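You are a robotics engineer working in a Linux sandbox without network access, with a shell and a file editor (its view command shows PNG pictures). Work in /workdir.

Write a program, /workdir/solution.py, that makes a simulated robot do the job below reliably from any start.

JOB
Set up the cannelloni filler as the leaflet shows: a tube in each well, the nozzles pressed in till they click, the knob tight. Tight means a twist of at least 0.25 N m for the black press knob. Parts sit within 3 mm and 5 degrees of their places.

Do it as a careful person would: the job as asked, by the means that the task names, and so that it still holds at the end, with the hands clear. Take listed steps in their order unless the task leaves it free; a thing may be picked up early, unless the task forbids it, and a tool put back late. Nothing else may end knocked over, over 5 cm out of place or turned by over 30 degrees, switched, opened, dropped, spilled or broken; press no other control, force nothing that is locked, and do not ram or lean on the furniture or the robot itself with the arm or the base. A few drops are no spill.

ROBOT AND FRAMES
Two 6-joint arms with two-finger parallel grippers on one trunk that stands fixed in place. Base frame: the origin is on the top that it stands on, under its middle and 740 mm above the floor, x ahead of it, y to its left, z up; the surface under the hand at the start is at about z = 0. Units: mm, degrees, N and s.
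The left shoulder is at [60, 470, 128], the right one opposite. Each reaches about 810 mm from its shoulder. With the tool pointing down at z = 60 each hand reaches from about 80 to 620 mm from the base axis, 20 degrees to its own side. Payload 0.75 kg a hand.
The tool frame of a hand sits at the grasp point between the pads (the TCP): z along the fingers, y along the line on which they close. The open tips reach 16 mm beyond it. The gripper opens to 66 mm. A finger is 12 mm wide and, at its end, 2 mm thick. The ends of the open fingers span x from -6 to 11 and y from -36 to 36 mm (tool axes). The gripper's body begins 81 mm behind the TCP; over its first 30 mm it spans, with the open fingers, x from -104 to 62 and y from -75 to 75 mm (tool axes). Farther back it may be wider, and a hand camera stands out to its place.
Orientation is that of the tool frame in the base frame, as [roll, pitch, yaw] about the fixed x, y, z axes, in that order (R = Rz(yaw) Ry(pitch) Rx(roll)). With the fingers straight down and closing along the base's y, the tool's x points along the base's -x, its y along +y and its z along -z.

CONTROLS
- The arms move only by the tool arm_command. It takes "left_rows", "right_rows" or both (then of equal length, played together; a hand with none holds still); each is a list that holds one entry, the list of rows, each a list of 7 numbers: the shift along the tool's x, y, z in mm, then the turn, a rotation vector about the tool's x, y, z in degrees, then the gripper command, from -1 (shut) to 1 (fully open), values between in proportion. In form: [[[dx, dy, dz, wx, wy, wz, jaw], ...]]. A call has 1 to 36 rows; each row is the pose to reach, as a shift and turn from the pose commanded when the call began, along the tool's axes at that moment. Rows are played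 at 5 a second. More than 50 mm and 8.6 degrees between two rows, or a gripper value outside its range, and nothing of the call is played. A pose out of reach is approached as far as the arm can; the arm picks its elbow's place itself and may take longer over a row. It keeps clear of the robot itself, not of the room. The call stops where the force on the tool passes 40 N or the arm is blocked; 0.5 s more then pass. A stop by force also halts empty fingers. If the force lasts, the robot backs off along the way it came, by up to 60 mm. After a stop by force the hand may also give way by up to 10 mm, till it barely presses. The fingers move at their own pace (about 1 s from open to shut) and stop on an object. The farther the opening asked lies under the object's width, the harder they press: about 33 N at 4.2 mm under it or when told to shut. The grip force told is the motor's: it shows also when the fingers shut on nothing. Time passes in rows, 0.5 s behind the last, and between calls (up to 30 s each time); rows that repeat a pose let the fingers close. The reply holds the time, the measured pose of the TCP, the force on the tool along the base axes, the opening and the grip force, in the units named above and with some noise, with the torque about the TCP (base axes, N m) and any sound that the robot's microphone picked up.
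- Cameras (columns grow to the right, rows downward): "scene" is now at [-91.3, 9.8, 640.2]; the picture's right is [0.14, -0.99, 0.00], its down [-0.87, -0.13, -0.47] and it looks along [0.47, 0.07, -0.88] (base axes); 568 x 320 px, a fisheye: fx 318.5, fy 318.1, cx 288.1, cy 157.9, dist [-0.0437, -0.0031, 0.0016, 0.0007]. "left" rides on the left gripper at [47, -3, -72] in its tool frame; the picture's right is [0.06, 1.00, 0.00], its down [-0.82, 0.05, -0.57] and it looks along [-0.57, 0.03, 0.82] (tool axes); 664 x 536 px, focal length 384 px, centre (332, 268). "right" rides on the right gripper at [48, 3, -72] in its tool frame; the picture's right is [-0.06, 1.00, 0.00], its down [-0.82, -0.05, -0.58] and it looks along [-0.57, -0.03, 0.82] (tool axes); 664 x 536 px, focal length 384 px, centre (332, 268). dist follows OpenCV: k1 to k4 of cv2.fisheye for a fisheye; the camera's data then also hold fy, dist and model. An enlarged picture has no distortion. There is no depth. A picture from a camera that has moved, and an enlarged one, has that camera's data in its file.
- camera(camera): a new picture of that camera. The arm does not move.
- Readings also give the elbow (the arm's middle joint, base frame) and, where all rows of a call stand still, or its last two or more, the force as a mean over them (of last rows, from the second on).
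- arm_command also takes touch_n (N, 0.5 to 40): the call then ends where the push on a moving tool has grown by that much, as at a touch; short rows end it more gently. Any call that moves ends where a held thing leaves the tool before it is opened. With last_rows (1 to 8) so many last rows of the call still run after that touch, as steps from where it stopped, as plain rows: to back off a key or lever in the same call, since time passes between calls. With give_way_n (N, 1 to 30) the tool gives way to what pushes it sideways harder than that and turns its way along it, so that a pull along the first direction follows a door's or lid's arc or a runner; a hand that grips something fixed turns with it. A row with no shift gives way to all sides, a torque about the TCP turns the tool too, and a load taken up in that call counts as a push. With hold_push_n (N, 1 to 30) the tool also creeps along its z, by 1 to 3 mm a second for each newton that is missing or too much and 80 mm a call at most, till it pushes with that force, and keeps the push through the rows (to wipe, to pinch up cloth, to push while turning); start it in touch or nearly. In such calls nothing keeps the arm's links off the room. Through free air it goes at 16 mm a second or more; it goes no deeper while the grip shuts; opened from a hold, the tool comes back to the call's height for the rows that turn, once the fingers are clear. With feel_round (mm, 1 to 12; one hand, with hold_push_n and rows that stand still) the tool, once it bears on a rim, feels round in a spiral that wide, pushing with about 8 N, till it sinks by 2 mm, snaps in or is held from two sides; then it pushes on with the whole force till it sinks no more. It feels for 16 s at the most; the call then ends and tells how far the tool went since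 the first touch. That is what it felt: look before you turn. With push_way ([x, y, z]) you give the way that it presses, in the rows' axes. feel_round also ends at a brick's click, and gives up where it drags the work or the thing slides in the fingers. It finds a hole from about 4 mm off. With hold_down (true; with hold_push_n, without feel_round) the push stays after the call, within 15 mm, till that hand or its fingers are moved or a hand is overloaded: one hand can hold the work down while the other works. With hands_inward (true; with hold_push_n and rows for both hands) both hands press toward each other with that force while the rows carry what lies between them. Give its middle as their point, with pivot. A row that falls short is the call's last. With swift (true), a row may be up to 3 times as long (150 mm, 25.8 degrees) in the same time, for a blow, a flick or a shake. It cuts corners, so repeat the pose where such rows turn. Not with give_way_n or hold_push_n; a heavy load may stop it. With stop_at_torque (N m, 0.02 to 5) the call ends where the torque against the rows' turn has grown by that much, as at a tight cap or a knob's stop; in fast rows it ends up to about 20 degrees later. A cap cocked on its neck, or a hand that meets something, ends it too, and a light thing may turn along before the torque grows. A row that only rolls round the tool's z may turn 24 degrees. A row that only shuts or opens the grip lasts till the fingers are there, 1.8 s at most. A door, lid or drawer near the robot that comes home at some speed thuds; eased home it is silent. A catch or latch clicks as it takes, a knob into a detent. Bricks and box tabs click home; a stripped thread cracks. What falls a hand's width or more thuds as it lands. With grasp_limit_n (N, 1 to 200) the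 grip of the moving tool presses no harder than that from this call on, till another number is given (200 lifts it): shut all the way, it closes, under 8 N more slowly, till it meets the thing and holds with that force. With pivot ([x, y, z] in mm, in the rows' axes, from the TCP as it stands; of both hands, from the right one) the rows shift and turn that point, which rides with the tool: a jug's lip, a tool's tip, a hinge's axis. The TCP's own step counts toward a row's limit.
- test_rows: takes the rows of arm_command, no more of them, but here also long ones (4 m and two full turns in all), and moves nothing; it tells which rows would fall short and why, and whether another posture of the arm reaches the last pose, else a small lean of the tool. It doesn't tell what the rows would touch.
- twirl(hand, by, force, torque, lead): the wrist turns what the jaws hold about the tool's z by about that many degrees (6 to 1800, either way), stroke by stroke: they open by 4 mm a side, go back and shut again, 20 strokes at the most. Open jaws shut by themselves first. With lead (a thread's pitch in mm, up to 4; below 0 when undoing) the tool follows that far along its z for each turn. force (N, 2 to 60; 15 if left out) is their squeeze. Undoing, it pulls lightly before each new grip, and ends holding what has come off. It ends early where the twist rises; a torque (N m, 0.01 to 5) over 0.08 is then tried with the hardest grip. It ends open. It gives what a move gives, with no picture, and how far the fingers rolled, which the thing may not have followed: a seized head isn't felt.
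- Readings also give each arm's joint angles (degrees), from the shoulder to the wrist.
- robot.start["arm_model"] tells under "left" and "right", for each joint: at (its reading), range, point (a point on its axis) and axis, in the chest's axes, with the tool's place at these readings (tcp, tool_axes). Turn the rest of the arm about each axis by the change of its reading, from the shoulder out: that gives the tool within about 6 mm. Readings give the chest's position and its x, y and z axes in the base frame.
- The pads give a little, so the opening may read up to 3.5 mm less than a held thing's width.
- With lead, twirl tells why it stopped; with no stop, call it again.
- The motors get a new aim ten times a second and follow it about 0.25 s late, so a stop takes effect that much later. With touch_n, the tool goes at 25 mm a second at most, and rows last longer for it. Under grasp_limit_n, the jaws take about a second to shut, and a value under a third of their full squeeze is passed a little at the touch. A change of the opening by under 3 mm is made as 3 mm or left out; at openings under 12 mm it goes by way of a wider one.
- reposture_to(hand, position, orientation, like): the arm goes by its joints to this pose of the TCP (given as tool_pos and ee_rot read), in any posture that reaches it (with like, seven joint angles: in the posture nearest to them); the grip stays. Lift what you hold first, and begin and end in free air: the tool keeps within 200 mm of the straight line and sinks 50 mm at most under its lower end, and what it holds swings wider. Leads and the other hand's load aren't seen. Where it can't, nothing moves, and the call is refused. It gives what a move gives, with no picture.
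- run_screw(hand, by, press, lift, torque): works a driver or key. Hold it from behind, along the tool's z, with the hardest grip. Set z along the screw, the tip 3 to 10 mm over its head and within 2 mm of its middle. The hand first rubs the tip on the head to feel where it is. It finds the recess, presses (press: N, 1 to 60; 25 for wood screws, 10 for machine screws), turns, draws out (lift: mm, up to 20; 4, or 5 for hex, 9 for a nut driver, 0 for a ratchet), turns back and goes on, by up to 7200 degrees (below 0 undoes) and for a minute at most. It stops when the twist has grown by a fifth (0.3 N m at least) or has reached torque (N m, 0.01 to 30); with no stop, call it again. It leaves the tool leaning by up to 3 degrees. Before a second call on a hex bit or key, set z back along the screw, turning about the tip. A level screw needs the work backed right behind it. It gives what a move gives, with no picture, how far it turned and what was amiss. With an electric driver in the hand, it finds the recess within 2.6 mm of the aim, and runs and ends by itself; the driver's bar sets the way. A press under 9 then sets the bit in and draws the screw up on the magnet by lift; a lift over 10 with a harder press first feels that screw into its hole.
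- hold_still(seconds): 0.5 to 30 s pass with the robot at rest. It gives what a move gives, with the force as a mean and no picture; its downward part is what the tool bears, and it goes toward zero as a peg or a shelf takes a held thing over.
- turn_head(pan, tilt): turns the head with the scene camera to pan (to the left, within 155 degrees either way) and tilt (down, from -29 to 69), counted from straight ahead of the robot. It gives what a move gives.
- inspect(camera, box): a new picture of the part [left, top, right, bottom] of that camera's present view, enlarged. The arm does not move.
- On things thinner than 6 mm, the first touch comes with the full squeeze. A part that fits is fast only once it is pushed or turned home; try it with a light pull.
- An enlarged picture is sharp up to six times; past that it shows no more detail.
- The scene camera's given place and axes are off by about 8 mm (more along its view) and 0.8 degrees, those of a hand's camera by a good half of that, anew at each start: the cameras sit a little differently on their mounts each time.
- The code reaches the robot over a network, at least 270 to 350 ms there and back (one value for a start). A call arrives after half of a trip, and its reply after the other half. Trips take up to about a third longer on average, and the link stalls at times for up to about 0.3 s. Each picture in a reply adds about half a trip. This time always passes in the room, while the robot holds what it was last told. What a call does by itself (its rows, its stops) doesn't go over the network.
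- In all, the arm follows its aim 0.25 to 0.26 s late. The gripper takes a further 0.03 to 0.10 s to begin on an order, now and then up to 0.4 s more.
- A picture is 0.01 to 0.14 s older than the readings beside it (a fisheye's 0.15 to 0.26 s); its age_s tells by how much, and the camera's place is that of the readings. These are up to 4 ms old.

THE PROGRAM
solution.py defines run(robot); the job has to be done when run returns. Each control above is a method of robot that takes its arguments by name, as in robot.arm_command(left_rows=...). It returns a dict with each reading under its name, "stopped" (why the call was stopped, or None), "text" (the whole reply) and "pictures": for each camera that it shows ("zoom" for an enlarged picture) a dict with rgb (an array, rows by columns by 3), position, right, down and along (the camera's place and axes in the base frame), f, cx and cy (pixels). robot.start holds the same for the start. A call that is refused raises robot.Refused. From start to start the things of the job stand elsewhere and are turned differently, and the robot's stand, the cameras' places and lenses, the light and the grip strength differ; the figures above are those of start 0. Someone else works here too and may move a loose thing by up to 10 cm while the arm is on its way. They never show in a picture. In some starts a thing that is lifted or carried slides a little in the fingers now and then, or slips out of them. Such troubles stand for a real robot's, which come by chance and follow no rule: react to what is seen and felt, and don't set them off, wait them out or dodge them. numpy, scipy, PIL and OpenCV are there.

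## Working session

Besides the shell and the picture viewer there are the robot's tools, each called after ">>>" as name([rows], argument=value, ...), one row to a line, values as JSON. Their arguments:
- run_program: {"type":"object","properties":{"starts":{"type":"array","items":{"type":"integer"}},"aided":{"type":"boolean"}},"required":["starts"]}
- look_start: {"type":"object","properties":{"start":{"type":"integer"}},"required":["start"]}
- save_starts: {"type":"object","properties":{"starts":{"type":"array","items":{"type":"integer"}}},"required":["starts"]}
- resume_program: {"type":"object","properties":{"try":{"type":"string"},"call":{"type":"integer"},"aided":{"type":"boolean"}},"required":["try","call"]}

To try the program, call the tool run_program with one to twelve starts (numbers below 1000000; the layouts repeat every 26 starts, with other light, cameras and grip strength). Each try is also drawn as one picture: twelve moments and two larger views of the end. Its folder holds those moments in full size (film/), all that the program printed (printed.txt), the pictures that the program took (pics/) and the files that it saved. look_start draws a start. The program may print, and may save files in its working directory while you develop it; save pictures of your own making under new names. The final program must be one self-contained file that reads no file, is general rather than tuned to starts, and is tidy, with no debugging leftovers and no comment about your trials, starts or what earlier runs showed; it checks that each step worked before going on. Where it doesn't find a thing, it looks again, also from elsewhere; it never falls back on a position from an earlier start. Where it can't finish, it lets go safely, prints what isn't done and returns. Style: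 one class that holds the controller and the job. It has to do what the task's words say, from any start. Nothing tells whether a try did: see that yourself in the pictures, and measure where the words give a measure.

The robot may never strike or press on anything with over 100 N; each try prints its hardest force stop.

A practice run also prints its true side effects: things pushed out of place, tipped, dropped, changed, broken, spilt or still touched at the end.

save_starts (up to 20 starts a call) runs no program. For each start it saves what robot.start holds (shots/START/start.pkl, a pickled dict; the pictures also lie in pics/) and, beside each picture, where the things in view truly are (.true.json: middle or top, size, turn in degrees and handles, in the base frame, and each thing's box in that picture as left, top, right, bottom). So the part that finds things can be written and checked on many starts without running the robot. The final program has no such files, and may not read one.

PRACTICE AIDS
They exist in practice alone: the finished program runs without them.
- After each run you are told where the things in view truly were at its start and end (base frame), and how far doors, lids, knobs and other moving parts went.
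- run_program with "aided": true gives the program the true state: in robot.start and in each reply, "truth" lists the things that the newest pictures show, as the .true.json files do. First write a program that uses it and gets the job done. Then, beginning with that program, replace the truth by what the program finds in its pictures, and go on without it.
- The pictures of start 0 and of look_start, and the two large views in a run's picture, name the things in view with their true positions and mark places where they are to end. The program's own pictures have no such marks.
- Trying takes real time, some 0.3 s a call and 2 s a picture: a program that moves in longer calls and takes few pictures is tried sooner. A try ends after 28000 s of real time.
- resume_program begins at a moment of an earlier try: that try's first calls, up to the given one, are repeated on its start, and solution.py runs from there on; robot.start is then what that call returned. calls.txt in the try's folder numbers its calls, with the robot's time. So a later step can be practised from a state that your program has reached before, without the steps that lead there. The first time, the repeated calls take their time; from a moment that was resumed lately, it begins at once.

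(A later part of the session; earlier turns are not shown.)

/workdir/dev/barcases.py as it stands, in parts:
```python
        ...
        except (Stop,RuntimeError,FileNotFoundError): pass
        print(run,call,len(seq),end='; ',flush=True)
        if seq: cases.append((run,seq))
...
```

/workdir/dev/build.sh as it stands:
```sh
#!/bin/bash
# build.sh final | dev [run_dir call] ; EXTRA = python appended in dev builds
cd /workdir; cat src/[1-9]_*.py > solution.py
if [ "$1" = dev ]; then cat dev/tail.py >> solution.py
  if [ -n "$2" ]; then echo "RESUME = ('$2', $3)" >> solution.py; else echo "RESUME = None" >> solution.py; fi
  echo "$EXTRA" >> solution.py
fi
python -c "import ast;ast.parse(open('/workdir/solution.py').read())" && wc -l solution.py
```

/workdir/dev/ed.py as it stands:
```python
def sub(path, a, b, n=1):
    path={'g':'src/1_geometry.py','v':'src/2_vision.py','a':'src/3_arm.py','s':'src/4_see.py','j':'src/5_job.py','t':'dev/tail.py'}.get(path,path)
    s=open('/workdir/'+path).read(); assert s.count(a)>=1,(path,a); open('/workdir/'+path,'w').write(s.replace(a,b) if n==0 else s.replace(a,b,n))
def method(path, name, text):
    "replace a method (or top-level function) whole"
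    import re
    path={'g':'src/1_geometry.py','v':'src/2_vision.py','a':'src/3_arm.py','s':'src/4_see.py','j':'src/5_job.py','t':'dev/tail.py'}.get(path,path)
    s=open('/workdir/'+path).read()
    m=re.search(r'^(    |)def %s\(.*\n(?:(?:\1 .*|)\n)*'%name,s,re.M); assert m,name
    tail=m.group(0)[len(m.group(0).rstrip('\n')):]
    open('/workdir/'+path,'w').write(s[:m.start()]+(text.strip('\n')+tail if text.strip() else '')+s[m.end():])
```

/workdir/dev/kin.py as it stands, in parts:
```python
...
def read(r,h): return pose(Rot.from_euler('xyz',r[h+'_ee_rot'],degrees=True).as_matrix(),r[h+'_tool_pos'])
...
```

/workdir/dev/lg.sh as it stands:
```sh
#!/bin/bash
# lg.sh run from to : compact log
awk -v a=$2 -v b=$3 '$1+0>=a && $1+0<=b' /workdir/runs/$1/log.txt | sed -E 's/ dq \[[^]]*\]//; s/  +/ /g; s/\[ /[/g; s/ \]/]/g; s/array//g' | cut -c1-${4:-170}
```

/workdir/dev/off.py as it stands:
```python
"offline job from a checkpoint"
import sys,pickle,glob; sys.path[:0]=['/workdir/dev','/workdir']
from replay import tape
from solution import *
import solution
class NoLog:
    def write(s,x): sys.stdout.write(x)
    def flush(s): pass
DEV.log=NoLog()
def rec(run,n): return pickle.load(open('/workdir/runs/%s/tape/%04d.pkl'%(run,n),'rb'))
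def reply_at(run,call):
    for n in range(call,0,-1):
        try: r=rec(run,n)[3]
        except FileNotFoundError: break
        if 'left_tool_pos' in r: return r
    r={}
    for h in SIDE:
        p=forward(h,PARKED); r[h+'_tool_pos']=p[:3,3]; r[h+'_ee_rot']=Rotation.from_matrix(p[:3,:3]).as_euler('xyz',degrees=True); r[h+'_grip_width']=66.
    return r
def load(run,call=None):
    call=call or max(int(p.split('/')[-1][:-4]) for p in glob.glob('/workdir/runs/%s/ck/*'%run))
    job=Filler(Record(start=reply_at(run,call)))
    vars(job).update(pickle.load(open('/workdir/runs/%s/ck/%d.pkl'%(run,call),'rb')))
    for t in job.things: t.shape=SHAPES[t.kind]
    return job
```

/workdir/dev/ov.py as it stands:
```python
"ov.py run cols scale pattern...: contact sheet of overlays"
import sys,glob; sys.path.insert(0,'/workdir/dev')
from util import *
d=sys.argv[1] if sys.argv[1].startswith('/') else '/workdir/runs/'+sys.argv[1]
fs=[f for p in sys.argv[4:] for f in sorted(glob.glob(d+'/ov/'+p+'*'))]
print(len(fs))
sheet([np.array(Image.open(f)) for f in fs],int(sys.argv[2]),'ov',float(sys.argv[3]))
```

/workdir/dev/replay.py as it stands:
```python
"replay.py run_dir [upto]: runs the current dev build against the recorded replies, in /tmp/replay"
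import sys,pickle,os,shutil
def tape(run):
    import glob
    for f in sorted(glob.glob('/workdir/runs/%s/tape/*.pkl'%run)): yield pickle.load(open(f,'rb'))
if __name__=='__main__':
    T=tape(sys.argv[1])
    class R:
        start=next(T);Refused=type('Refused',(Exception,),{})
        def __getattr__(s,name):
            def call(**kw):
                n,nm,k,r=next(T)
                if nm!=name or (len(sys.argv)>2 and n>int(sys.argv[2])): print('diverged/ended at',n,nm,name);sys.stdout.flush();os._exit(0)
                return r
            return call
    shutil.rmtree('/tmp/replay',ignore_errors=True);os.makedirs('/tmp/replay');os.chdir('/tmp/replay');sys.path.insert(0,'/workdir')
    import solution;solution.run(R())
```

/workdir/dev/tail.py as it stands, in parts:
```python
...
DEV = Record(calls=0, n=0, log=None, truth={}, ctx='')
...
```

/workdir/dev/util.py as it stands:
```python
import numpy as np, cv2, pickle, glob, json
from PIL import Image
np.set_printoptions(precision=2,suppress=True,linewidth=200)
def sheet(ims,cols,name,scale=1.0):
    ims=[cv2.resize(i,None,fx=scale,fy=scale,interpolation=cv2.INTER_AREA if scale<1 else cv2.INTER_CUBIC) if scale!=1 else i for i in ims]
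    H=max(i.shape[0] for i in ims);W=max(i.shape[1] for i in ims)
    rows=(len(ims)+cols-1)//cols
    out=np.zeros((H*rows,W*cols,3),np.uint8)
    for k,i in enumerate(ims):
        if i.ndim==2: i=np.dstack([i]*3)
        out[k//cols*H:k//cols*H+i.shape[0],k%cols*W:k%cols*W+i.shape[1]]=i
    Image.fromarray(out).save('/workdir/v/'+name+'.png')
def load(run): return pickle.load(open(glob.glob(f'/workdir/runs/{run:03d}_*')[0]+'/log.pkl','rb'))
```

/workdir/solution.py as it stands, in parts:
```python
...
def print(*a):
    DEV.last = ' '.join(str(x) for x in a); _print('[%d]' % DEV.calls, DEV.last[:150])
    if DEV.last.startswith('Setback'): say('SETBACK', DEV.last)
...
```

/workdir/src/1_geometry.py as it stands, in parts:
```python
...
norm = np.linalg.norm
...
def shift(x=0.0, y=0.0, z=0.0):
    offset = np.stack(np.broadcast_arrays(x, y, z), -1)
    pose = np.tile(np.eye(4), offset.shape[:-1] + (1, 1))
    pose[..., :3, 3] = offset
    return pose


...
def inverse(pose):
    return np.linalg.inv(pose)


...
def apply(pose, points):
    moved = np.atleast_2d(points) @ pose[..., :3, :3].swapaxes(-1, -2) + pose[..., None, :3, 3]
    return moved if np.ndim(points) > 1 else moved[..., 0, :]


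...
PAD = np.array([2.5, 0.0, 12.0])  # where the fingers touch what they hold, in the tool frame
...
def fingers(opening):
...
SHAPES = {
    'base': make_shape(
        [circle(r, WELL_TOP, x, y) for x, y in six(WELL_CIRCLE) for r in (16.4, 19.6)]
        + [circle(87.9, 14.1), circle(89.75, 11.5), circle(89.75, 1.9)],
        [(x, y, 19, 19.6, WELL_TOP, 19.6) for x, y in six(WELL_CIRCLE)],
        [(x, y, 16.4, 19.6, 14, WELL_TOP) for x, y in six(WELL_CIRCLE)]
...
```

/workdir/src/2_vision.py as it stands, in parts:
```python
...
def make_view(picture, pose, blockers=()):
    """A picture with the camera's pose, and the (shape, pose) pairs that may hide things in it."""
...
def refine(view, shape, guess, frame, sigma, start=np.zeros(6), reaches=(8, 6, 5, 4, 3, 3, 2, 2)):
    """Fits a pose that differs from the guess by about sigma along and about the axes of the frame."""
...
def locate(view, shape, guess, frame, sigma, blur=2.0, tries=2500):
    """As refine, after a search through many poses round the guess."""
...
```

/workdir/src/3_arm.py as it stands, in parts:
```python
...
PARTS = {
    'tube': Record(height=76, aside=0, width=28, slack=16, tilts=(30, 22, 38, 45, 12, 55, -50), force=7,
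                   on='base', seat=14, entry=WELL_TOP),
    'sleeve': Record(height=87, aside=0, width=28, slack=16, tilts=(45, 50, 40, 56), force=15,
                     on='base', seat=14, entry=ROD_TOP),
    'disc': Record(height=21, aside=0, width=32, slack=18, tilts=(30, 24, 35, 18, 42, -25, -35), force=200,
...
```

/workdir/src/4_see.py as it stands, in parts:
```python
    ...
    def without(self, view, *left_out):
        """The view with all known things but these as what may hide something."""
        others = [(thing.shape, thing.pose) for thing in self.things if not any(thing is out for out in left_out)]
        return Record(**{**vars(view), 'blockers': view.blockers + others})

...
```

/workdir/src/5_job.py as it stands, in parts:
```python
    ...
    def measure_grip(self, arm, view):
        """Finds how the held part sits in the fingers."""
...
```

```bash
cd /workdir && sed -i "s/print(run,call,len(seq),end='; ',flush=True)/sys.stdout.write('%s:%d '%(run[9:],len(seq)))/" dev/barcases.py && time python dev/barcases.py 2>&1 | tail -3
cat > dev/bartest.py <<'EOF'
import sys,os,pickle
os.chdir('/tmp/w'); sys.path.insert(0,'/workdir/dev')
from off import *
DEV.log=open('/dev/null','w'); solution.overlay=lambda *a:None
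for run,seq in pickle.load(open('/tmp/barcases.pkl','rb')):
    job=object.__new__(Filler); thing=Record(kind='barrel',shape=SHAPES['barrel'],placed=False); job.things=[thing]
    arm=Record(held=thing,grip=seq[0]['grip']); out=[]
    for c in seq[:3]:
        view=make_view(rec(run,c['call'])[3]['pictures'][c['hand']],c['pose'],[(fingers(c['width']),c['tool'])])
        job.tool=lambda arm:c['tool']; thing.pose=c['tool']@inverse(arm.grip)
        ok=job.measure_grip(arm,view); b=inverse(arm.grip); p=apply(arm.grip,PAD)
        out.append('%s rx%4.1f ry%5.1f r%5.1f h%5.1f'%(' ' if ok else 'X',np.degrees(b[Y,Z])*np.sign(b[Y,3]),np.degrees(np.arctan2(b[X,Z],-b[Z,Z])),norm(p[:2]),p[2]))
    sys.stdout.write('%-5s%s\n'%(run[9:],' |'.join(out)))
EOF
python dev/bartest.py > /tmp/bar_old.txt; cat /tmp/bar_old.txt
```

```text
130:3 131:0 131:3 132:3 133:3 134:3 135:3 136:3 137:3 138:3 139:3 140:3 141:3 132:3 142:3 144:3 146:3 148:3 149:0 149:3 151:3 153:3 154:3 157:1 157:3 159:3 1005:10 1005:3 1024:3 1033:3 1037:3 1037:3 1037:3 1073:3 1076:3 1079:3 1081:7 1081:5 1082:3 1101:3 1106:3 155:3 16:3 23:3 24:3 25:3 39:3 41:3 43:3 45:3 46:3 48:3 50:3 51:3 130    rx 0.4 ry  9.6 r 68.6 h 40.8 |  rx 0.4 ry  9.3 r 68.7 h 41.1 |  rx 0.5 ry  9.2 r 68.6 h 40.6
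131    rx 1.0 ry  9.4 r 68.9 h 41.3 |  rx 0.6 ry  9.7 r 69.1 h 41.3 |  rx 0.8 ry  9.5 r 69.0 h 42.2
132    rx 0.7 ry 11.2 r 69.0 h 41.2 |  rx 0.9 ry 11.6 r 69.1 h 40.8 |  rx 0.4 ry 11.6 r 69.1 h 41.4
133    rx-0.5 ry 10.2 r 68.9 h 40.8 |  rx-0.6 ry 10.0 r 68.9 h 40.2 |  rx-0.5 ry  9.7 r 68.8 h 40.2
134    rx-0.7 ry 10.2 r 68.8 h 41.7 |  rx-0.4 ry 10.0 r 68.7 h 41.9 |  rx-0.7 ry 10.1 r 68.7 h 41.6
135    rx 0.6 ry 10.4 r 68.8 h 39.7 |  rx 1.1 ry 10.1 r 68.8 h 39.8 |  rx 0.9 ry 10.0 r 68.8 h 39.9
136    rx 0.4 ry  9.8 r 68.6 h 43.5 |  rx 0.5 ry  9.6 r 68.6 h 43.3 |  rx-0.1 ry  9.8 r 68.6 h 43.5
137    rx 1.4 ry  9.2 r 68.2 h 40.7 |  rx 1.5 ry  9.3 r 68.2 h 40.9 |  rx 1.4 ry  9.2 r 68.1 h 40.5
138    rx 1.3 ry 11.0 r 68.9 h 42.7 |  rx 1.0 ry 10.9 r 69.0 h 43.3 |  rx 1.3 ry 10.8 r 68.8 h 43.8
139    rx 0.5 ry  9.6 r 68.7 h 41.1 |  rx 0.8 ry  9.5 r 68.7 h 41.5 |  rx 0.9 ry  9.5 r 68.5 h 41.4
140    rx 0.3 ry  9.6 r 68.7 h 40.8 |  rx 0.1 ry  9.5 r 68.7 h 41.7 |  rx 0.1 ry  9.7 r 68.6 h 41.3
141    rx 0.1 ry 10.2 r 68.8 h 41.6 |  rx 0.0 ry  9.9 r 68.9 h 42.1 |  rx-0.4 ry  9.3 r 68.6 h 41.3
132    rx-0.5 ry 10.1 r 68.7 h 41.4 |  rx-0.5 ry  9.6 r 68.7 h 40.9 |  rx-0.6 ry  9.1 r 68.7 h 40.9
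142    rx-0.3 ry  9.0 r 68.8 h 41.2 |  rx 0.2 ry  9.8 r 68.8 h 42.3 |  rx-0.2 ry 10.2 r 68.7 h 42.0
144    rx-0.4 ry  9.9 r 68.9 h 41.2 |  rx-0.7 ry  9.7 r 69.0 h 41.2 |  rx-0.7 ry  9.4 r 68.9 h 41.2
146    rx 0.4 ry  9.6 r 68.6 h 42.4 |  rx 0.3 ry  9.5 r 68.6 h 42.0 |  rx 0.1 ry  9.7 r 68.5 h 42.1
148    rx 1.0 ry  9.8 r 68.7 h 40.3 |  rx 0.6 ry 10.0 r 69.0 h 40.7 |  rx 0.4 ry  9.6 r 68.9 h 41.2
149    rx 0.6 ry 10.2 r 68.8 h 42.9 |  rx 0.7 ry 10.4 r 68.9 h 44.2 |  rx 0.6 ry  9.3 r 69.0 h 41.9
151    rx 0.6 ry 10.2 r 69.1 h 45.2 |  rx 0.6 ry 10.0 r 69.1 h 45.4 |  rx 0.6 ry 10.0 r 69.1 h 45.3
153    rx-0.0 ry 10.9 r 68.8 h 41.0 |  rx 0.1 ry 10.5 r 68.8 h 40.9 |  rx 0.1 ry 10.3 r 68.8 h 40.8
154    rx-0.4 ry  9.8 r 68.7 h 39.8 |  rx-0.4 ry  9.9 r 68.8 h 39.5 |  rx-0.3 ry 10.0 r 68.7 h 39.5
157    rx 2.9 ry 10.5 r 69.8 h 62.0
157    rx-1.1 ry  9.9 r 68.8 h 40.7 |  rx-1.1 ry  9.7 r 68.8 h 40.7 |  rx-1.5 ry  9.6 r 68.7 h 41.6
159    rx 0.4 ry 10.0 r 68.5 h 41.3 |  rx 0.2 ry 10.3 r 68.5 h 42.2 |  rx-0.0 ry 10.1 r 68.5 h 41.9
1005   rx-0.7 ry 10.4 r 68.6 h 40.9 |  rx-4.7 ry 11.9 r 69.9 h 39.4 |  rx-4.8 ry 11.8 r 69.7 h 40.3
1005   rx 0.4 ry  9.6 r 68.7 h 43.4 |  rx 0.7 ry  9.9 r 68.6 h 46.5 |  rx 1.2 ry  9.9 r 68.5 h 47.8
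1024   rx-0.9 ry  9.7 r 68.9 h 41.0 |  rx-1.0 ry  9.8 r 68.9 h 40.7 |  rx-1.4 ry  9.9 r 68.9 h 40.6
1033   rx 1.6 ry 12.7 r 68.3 h 41.5 |  rx 1.9 ry 10.4 r 68.6 h 45.1 |  rx 2.3 ry 10.0 r 68.5 h 45.6
1037   rx 0.4 ry  9.7 r 69.0 h 40.0 |  rx 3.4 ry  7.3 r 68.2 h 36.8 |  rx 1.9 ry  7.8 r 68.3 h 39.2
1037   rx 2.4 ry 15.8 r 68.2 h 40.5 |  rx 5.7 ry 13.3 r 67.3 h 40.0 |  rx 5.7 ry 13.6 r 67.3 h 40.3
1037   rx 0.7 ry 10.6 r 69.2 h 43.7 |  rx 0.6 ry 10.3 r 69.2 h 46.3 |  rx 0.9 ry 10.3 r 69.0 h 46.7
1073   rx-0.2 ry 10.1 r 68.9 h 41.6 |  rx-0.6 ry 10.3 r 69.0 h 41.3 |  rx-0.6 ry 10.1 r 68.9 h 41.2
1076   rx 0.8 ry  9.8 r 68.8 h 40.4 |  rx 0.6 ry 10.2 r 69.1 h 40.7 |  rx 0.0 ry 10.1 r 68.8 h 39.9
1079   rx 0.7 ry  9.3 r 69.1 h 40.8 |  rx 0.9 ry  9.3 r 69.1 h 41.2 |  rx 0.9 ry  9.3 r 69.0 h 41.1
1081   rx 0.5 ry 19.9 r 68.9 h 41.8 |  rx-2.4 ry 23.8 r 69.5 h 42.4 |  rx-2.1 ry 24.9 r 69.1 h 43.6
1081   rx 0.2 ry 19.7 r 68.7 h 40.2 |  rx-0.2 ry 23.3 r 68.9 h 39.1 |  rx-0.0 ry 23.1 r 68.9 h 39.1
1082   rx-0.1 ry  9.7 r 68.9 h 40.8 |  rx 0.3 ry  9.8 r 68.8 h 40.9 |  rx 0.4 ry  9.6 r 68.7 h 41.0
1101   rx-0.1 ry 10.4 r 69.1 h 41.1 |  rx-0.0 ry  7.8 r 69.1 h 44.3 |  rx-0.9 ry  7.9 r 69.0 h 45.1
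1106   rx-0.1 ry 10.2 r 68.8 h 41.5 |  rx-0.0 ry 10.2 r 68.8 h 41.5 |  rx-0.1 ry  9.8 r 68.8 h 40.8
155    rx-0.4 ry 10.3 r 68.7 h 42.1 |  rx 0.9 ry  9.0 r 68.8 h 49.6 |  rx 0.5 ry  8.9 r 68.7 h 50.5
16     rx-0.1 ry  9.5 r 68.5 h 42.1 |  rx 0.2 ry  9.4 r 68.7 h 43.1 |  rx 0.0 ry  9.3 r 68.6 h 43.1
23     rx 0.1 ry 10.1 r 68.8 h 40.8 |  rx 0.2 ry 10.1 r 68.9 h 40.7 |  rx-0.1 ry  9.8 r 68.9 h 41.3
24     rx-0.2 ry 10.0 r 68.7 h 41.4 |  rx 0.2 ry 10.1 r 68.6 h 41.3 |  rx 0.2 ry  9.8 r 68.5 h 41.3
25     rx-0.1 ry 10.0 r 68.6 h 41.7 |  rx 0.2 ry  9.7 r 68.6 h 40.9 |  rx 0.1 ry  9.5 r 68.6 h 40.7
39     rx-0.3 ry 10.7 r 68.9 h 41.3 |  rx-0.1 ry 10.2 r 68.9 h 41.1 |  rx-0.4 ry 10.0 r 68.9 h 40.6
41     rx-0.0 ry 19.9 r 68.8 h 41.8 |  rx 0.0 ry 19.8 r 68.7 h 42.9 |  rx-0.1 ry 19.7 r 68.6 h 43.4
43     rx-0.8 ry 10.0 r 68.7 h 41.7 |  rx-1.0 ry  9.9 r 68.8 h 40.8 |  rx-1.2 ry  9.5 r 68.7 h 41.1
45     rx-0.3 ry  9.3 r 68.7 h 41.8 |  rx-0.6 ry  9.5 r 68.8 h 41.9 |  rx-0.2 ry  9.5 r 68.8 h 42.1
46     rx 1.0 ry 10.0 r 68.9 h 41.1 |  rx 1.4 ry 10.0 r 68.9 h 41.2 |  rx 1.0 ry 10.1 r 68.8 h 40.9
48     rx-1.0 ry 10.3 r 68.7 h 40.9 |  rx-1.0 ry 10.4 r 68.7 h 41.2 |  rx-0.7 ry 10.8 r 68.5 h 41.3
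50     rx 0.8 ry 10.0 r 69.0 h 39.5 |  rx 1.2 ry  9.8 r 69.0 h 39.6 |  rx 0.8 ry  9.6 r 69.1 h 39.4
51     rx-0.1 ry 10.0 r 68.8 h 41.2 |  rx 0.1 ry  9.9 r 68.8 h 42.5 |  rx-0.1 ry 10.4 r 68.6 h 42.7
real	1m36.012s
user	1m35.404s
sys	0m0.994s
```

```bash
cd /workdir && cat > /tmp/e.py <<'EOF'
import sys; sys.path.insert(0,'/workdir/dev')
from ed import *
method('j','measure_grip','''
    def measure_grip(self, arm, view):
        """Finds how the held part sits in the fingers. A wall between the flat pads may slide, but hardly turns."""
        thing, tool = arm.held, self.tool(arm)
        view, pads, wall = self.without(view, thing), tool @ shift(*PAD), bool(PARTS[thing.kind].aside)
        play = [9, 0.4, 9, 0.5, 0.5, 1] if wall else np.inf
        fit = refine(view, thing.shape, thing.pose, pads, [1.2, 0.5, 1.2, 0.5, 0.6, 0.5], reaches=(5, 4, 3, 3, 2, 2))
        for sigma, blur, tries in (([2.5, 0.7, 2.5, 1.5, 4, 1.5], 1.2, 2500), ([7, 1, 9, 4, 12, 4], 2.0, 8000)):
            if fit.share < 0.75:
                wider = locate(view, thing.shape, thing.pose, pads, np.minimum(sigma, play), blur, tries)
                fit = max(fit, wider, key=lambda fit: fit.merit if wall else fit.share)
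        if fit.share > 0.5:
            thing.pose, arm.grip = fit.pose, inverse(fit.pose) @ tool
''')
EOF
python /tmp/e.py; grep -n "measure_grip" src/*.py; bash dev/build.sh dev; python dev/bartest.py | tr -d X | sed 's/  */ /g' > /tmp/bar_new.txt; sed 's/  */ /g' /tmp/bar_old.txt | diff - /tmp/bar_new.txt | grep '^>'
```

```text
src/5_job.py:242:        self.measure_grip(arm, self.hand_view(arm))
src/5_job.py:260:    def measure_grip(self, arm, view):
src/5_job.py:310:            self.measure_grip(arm, view)
src/5_job.py:354:        self.measure_grip(arm, self.hand_view(arm))
src/5_job.py:429:        self.measure_grip(arm, self.hand_view(arm))
2014 solution.py
> 131 rx 1.0 ry 9.4 r 68.9 h 41.2 | rx 0.7 ry 9.7 r 69.1 h 41.3 | rx 0.7 ry 9.5 r 69.1 h 42.5
> 136 rx 0.4 ry 9.8 r 68.6 h 43.4 | rx 0.7 ry 10.0 r 68.6 h 43.0 | rx 0.3 ry 10.1 r 68.4 h 44.5
> 137 rx 1.4 ry 9.4 r 68.2 h 40.8 | rx 1.5 ry 9.4 r 68.2 h 41.0 | rx 1.4 ry 9.3 r 68.1 h 40.5
> 138 rx 0.2 ry 9.8 r 69.1 h 42.9 | rx 0.5 ry 9.9 r 69.1 h 43.2 | rx 0.4 ry 10.0 r 68.9 h 43.7
> 140 rx 0.3 ry 9.6 r 68.6 h 40.8 | rx 0.1 ry 9.5 r 68.7 h 41.7 | rx 0.2 ry 9.8 r 68.6 h 41.1
> 142 rx-0.3 ry 9.0 r 68.8 h 41.2 | rx 0.3 ry 9.4 r 68.7 h 42.8 | rx 0.1 ry 9.7 r 68.6 h 41.9
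> 148 rx 1.0 ry 9.7 r 68.8 h 40.4 | rx 0.6 ry 10.0 r 69.0 h 40.7 | rx 0.4 ry 9.6 r 68.9 h 41.2
> 149 rx 0.6 ry 10.2 r 68.8 h 42.9 | rx 0.7 ry 10.4 r 68.9 h 44.2 | rx 0.9 ry 9.7 r 69.0 h 41.6
> 151 rx 0.5 ry 10.1 r 69.1 h 45.2 | rx 0.7 ry 10.0 r 69.0 h 45.0 | rx 0.6 ry 9.9 r 68.9 h 44.9
> 154 rx-0.2 ry 10.0 r 68.7 h 39.8 | rx-0.4 ry 10.1 r 68.8 h 39.6 | rx-0.3 ry 10.0 r 68.7 h 39.5
> 157 rx 1.4 ry 9.8 r 69.1 h 57.7
> 157 rx-1.0 ry 10.5 r 68.7 h 41.2 | rx-1.1 ry 9.8 r 68.8 h 40.7 | rx-1.6 ry 9.8 r 68.8 h 40.8
> 1005 rx-0.7 ry 10.5 r 68.7 h 40.3 | rx-0.6 ry 10.4 r 68.8 h 39.8 | rx-0.7 ry 10.3 r 68.7 h 40.1
> 1024 rx-0.8 ry 9.9 r 68.9 h 40.8 | rx-1.0 ry 9.9 r 68.9 h 40.6 | rx-1.4 ry 9.9 r 68.9 h 40.6
> 1033 rx 0.8 ry 10.1 r 68.5 h 41.1 | rx 1.7 ry 9.8 r 68.7 h 43.4 | rx 1.9 ry 9.9 r 68.6 h 43.3
> 1037 rx 0.4 ry 9.7 r 69.0 h 40.0 | rx 0.7 ry 9.8 r 68.9 h 39.5 | rx 0.3 ry 9.6 r 68.8 h 39.8
> 1037 rx 0.9 ry 10.2 r 68.6 h 38.8 | rx 1.7 ry 9.8 r 68.4 h 38.1 | rx 1.7 ry 9.6 r 68.4 h 38.1
> 1037 rx 0.7 ry 10.6 r 69.2 h 43.7 | rx 0.7 ry 10.5 r 69.2 h 46.9 | rx 0.8 ry 10.3 r 69.0 h 46.9
> 1076 rx 0.8 ry 9.8 r 68.8 h 40.2 | rx 0.6 ry 10.3 r 69.0 h 40.6 | rx 0.0 ry 10.2 r 68.8 h 39.9
> 1079 rx 0.5 ry 10.4 r 68.9 h 41.7 | rx 0.8 ry 10.4 r 68.9 h 41.8 | rx 1.0 ry 9.9 r 69.0 h 41.0
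> 1081 rx 0.5 ry 19.9 r 68.9 h 41.8 | rx 0.4 ry 19.8 r 68.9 h 42.1 | rx-0.6 ry 20.2 r 68.8 h 43.4
> 1081 rx 0.2 ry 19.7 r 68.7 h 40.2 | rx 0.5 ry 19.8 r 68.7 h 39.5 | rx 0.7 ry 19.6 r 68.6 h 39.3
> 1101 rx-0.1 ry 10.4 r 69.1 h 41.1 | rx 0.0 ry 9.4 r 69.1 h 42.4 | rx-0.8 ry 8.7 r 69.0 h 43.7
> 155 rx-0.4 ry 10.3 r 68.7 h 42.1 | rx 0.7 ry 10.0 r 68.7 h 47.3 | rx 0.6 ry 9.6 r 68.6 h 48.2
> 43 rx-0.5 ry 9.9 r 68.7 h 41.9 | rx-0.8 ry 9.8 r 68.7 h 41.2 | rx-1.2 ry 9.5 r 68.7 h 41.3
> 45 rx-0.2 ry 9.5 r 68.7 h 41.8 | rx-0.5 ry 9.7 r 68.8 h 42.0 | rx-0.2 ry 9.6 r 68.7 h 42.1
> 46 rx 0.2 ry 10.2 r 69.1 h 41.1 | rx 0.0 ry 10.5 r 69.3 h 41.6 | rx-0.0 ry 10.5 r 69.1 h 41.2
> 48 rx-1.0 ry 10.1 r 68.7 h 40.8 | rx-1.1 ry 10.1 r 68.7 h 40.8 | rx-0.7 ry 10.1 r 68.5 h 40.9
```

```bash
cd /workdir && bash dev/lg.sh 051_start1106 402 428 170; python dev/ov.py 051_start1106 3 0.7 '40[4-9]_*knob*' '41[0-9]_*knob*' '42[0-5]_*knob*'
```

```text
402 lower/glide r 7 pad [327.2 10.4 170.2] err [-0.3 -0.8 2.4] F [2.2 1.7 2.] w 27.5 23.1
403 fit measure_grip piston share 1.00 n 79 [-0. -0. 0.1 -0. 0. -0.]
404 let_go/set_jaws r 3 pad [327.3 10.7 169.2] err [-0.2 -0.5 1.3] F [2. 3.8 2.7] w 39.4 0.0
405 let_go/glide r 7 pad [327.2 -10.3 210.2] err [-1.9 -2.6 1.5] F [1.1 2.1 -2.3] w 39.4 0.0
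406 fit check piston share 1.00 n 102 [-0.2 0.8 -0.5 0.1 -0.1 0.]
406 ADVANCE knob cpu 78 wall 945
406 PLAN knob 0.1s ('right', ([424.7, -316.4, -1.2]), 'tilt 18', 'cost 7.5', 'slot', ([0., 0., 47.]))
407 travel/cross r 32 pad [426.8 -301.3 56.7] err [3. 0.9 3.1] F [1.5 2.1 1.9] w 56.4 0.1
408 fit refit knob share 0.80 n 89 [-1.3 0.3 0.7 -0.5 -0.1 0.1]
408 fit refit knob share 0.69 n 93 [-1.4 0.5 5.7 -0.2 0.2 0.]
409 pick/glide r 4 pad [421.3 -308.9 34.4] err [-1.5 -1.3 -1.7] F [1.1 1.4 2.7] w 56.4 0.0
410 pick/glide r 6 pad [423.2 -316.4 10.4] err [-0.1 -0.4 -1.1] F [1.4 0.4 2.5] w 56.4 0.0
411 pick/set_jaws r 3 pad [423.6 -317.1 8.9] err [0.4 -0.7 -1.5] F [2.8 1.7 1.9] w 0.0 16.7
411 SETBACK Setback: the fingers missed the knob.
411 RECOVER Setback: the fingers missed the knob.
412 back_off/glide r 7 pad [422.7 -303.6 50.1] err [0.1 -1.2 -1.4] F [0. -0.5 -4.] w 0.0 16.7
413 park/cross r 18 pad [384.1 -417.3 286.9] err [-0.8 -0.7 -1.6] F [0.2 0.4 -2.8] w 0.0 16.3
416 CAND on_table knob [484 -335 9] t0 sh0.91 n106 q0.94; [489 -338 9] t180 sh0.65 n91 q0.42; [477 -332 19] t90 sh0.62 n72 q0.40;
416 CAND on_table knob [484 -335 9] t0 sh0.89 n103 q0.65;
416 FOUND knob [483.9 -334.9 9.5] tilt 0 survey 6s
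416 SURVEY bas[328 12 20] lea[536 13 3] blo[268 -189 18] kno[484 -335 9]
416 TRUTH
416 ADVANCE knob cpu 86 wall 963
416 PLAN knob 0.1s ('right', ([483.9, -334.9, -0.]), 'tilt 18', 'cost 7.0', 'slot', ([0., 0., 47.]))
417 travel/cross r 22 pad [476.1 -324.1 55.1] err [0.3 -0.5 0.4] F [0.8 0.5 2.1] w 55.9 0.1
418 fit refit knob share 0.87 n 97 [0.6 1.6 -0.1 -0.6 0.1 0.3]
418 fit refit knob share 0.68 n 93 [0.5 1.7 5. -0.2 0.3 0.3]
419 pick/glide r 4 pad [479.1 -327.4 36.2] err [-0.7 -0.9 -0.4] F [-5.6 -2.9 0.4] w 55.9 0.1
420 pick/glide r 6 pad [487. -331.3 12.5] err [2.5 2. 0.6] F [0.9 0.9 2.9] w 55.9 0.1
421 settle/nudge r 3 pad [484.3 -332.7 10.9] err [-0.2 0.6 -1.5] F [7.3 4.1 -2.7] w 55.9 0.0
422 pick/set_jaws r 3 pad [484.3 -332.7 10.9] err [0. 0. 0.] F [5.1 2.5 -0.1] w 38.9 22.9
423 lift/glide r 6 pad [483.1 -335.1 34.2] err [-1.2 -2.3 -1.8] F [0. -0.4 -5.4] w 38.9 22.6
424 fit measure_grip knob share 0.73 n 77 [0.2 0.1 0.4 0.1 0.2 0.2]
424 fit measure_grip knob share 0.81 n 84 [-0.3 0.1 0.8 0.3 -3.6 0.5]
426 travel/cross r 37 pad [326.3 11.9 222.9] err [-1.2 0.7 -2.] F [8.3 11.8 3.2] w 38.9 23.4
427 fit measure_grip knob share 0.87 n 91 [-0. 0. 0. -0. 0.1 0.2]
427 fit measure_anchor piston share 1.00 n 73 [-0.5 0.4 -0.5 0. 0. -0.]
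428 put/glide r 3 pad [329.4 10.1 215.9] err [2. -0.5 0.5] F [8. 12.5 4.2] w 38.9 22.2
6
```

View /workdir/v/ov.png

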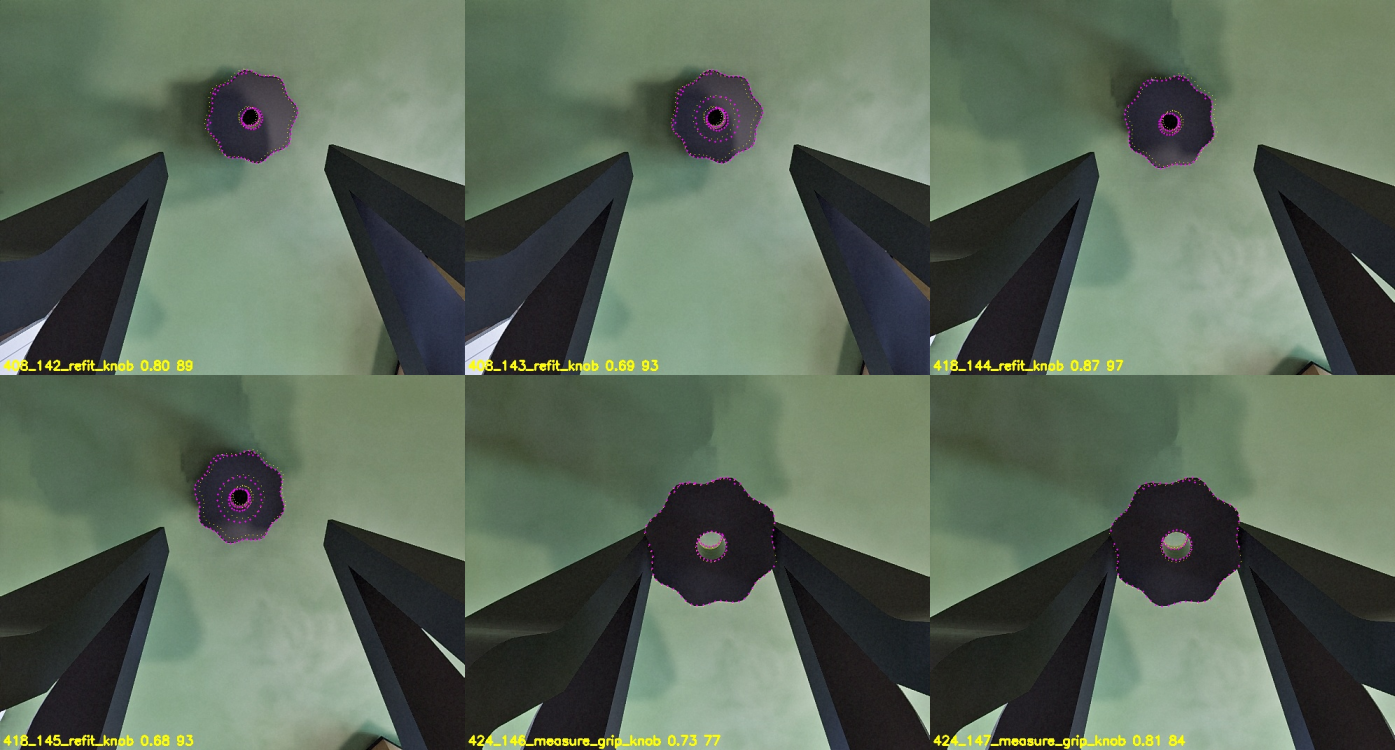

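```bash
cd /workdir && bash dev/build.sh final && cp solution.py dev/final_v2.py && sed -n 1,75p solution.py; python -m pyflakes solution.py 2>&1 | head; grep -n -i -E "truth|open\(|pickle|debug|start [0-9]|TODO" solution.py; python - <<'EOF'
import re
s=open('/workdir/solution.py').read()
names=re.findall(r'^\s*def (\w+)',s,re.M)+re.findall(r'^([A-Z_]+) =',s,re.M)
print('unused',[n for n in names if len(re.findall(r'\b%s\b'%n,s))<2], 'max line',max(map(len,s.split('\n'))))
EOF
```

```text
1879 solution.py
"""Sets up the cannelloni filler as its leaflet shows.

The head camera finds the parts. Pictures of the filler's base calibrate both arms and their
cameras. Each part is then looked at from close by, picked up, measured in the grip, put in its
place and checked there. Lengths are in mm, angles in degrees, and poses are 4 x 4 matrices.
"""
from collections import Counter
from types import SimpleNamespace as Record

import cv2
import numpy as np
from scipy.spatial import ConvexHull
from scipy.spatial.transform import Rotation

X, Y, Z = 0, 1, 2
norm = np.linalg.norm


# ---- Poses. All of these also take stacks of their arguments.

def shift(x=0.0, y=0.0, z=0.0):
    offset = np.stack(np.broadcast_arrays(x, y, z), -1)
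    pose = np.tile(np.eye(4), offset.shape[:-1] + (1, 1))
    pose[..., :3, 3] = offset
    return pose


def turn(axis, angle):
    angle = np.radians(np.asarray(angle, float))
    pose = np.tile(np.eye(4), angle.shape + (1, 1))
    i, j = (axis + 1) % 3, (axis + 2) % 3
    pose[..., i, i] = pose[..., j, j] = np.cos(angle)
    pose[..., j, i], pose[..., i, j] = np.sin(angle), -np.sin(angle)
    return pose


def inverse(pose):
    return np.linalg.inv(pose)


def twist(vector):
    """The pose given by a shift and a rotation vector."""
    vector = np.array(vector, float)
    pose = shift(vector[..., 0], vector[..., 1], vector[..., 2])
    pose[..., :3, :3] = Rotation.from_rotvec(vector[..., 3:], degrees=True).as_matrix()
    return pose


def untwist(pose):
    rotation = Rotation.from_matrix(pose[..., :3, :3]).as_rotvec(degrees=True)
    return np.concatenate([pose[..., :3, 3], rotation], -1)


def apply(pose, points):
    moved = np.atleast_2d(points) @ pose[..., :3, :3].swapaxes(-1, -2) + pose[..., None, :3, 3]
    return moved if np.ndim(points) > 1 else moved[..., 0, :]


def tilt_of(pose):
    return np.degrees(np.arccos(np.clip(pose[..., 2, 2], -1, 1)))


# ---- The arms.

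SIDE = {'left': -1.0, 'right': 1.0}
UPPER_ARM, FOREARM, HAND = np.array([59.6, 0.0, 300.0]), 300.0, 199.65
STRAIGHT = np.degrees(np.arctan2(UPPER_ARM[X], UPPER_ARM[Z]))  # the elbow's angle when the arm is stretched
JOINT_RANGE = np.array([[-100, 100], [-60, 68], [20, 165], [-110, 110], [15, 122], [-171, 171]], float)
CAMERA_MOUNT = {'left': twist([47.2, -2.3, -70.5, -28.15, -26.45, 83.65]),
                'right': twist([47.1, 3.7, -71.8, -26.9, -28.55, 90.2])}
PAD = np.array([2.5, 0.0, 12.0])  # where the fingers touch what they hold, in the tool frame
AXLE = PAD * [0, 0, 1]  # the same place, on the axis of the wrist's last joint
ELBOW = np.array([15.0, 0.0, 295.0])  # the middle of the elbow's back, in the upper arm's frame
LINK_RADIUS = 36.0
FULL_OPENING = 66.0
python3.13: No module named pyflakes
unused ['__init__'] max line 139
```

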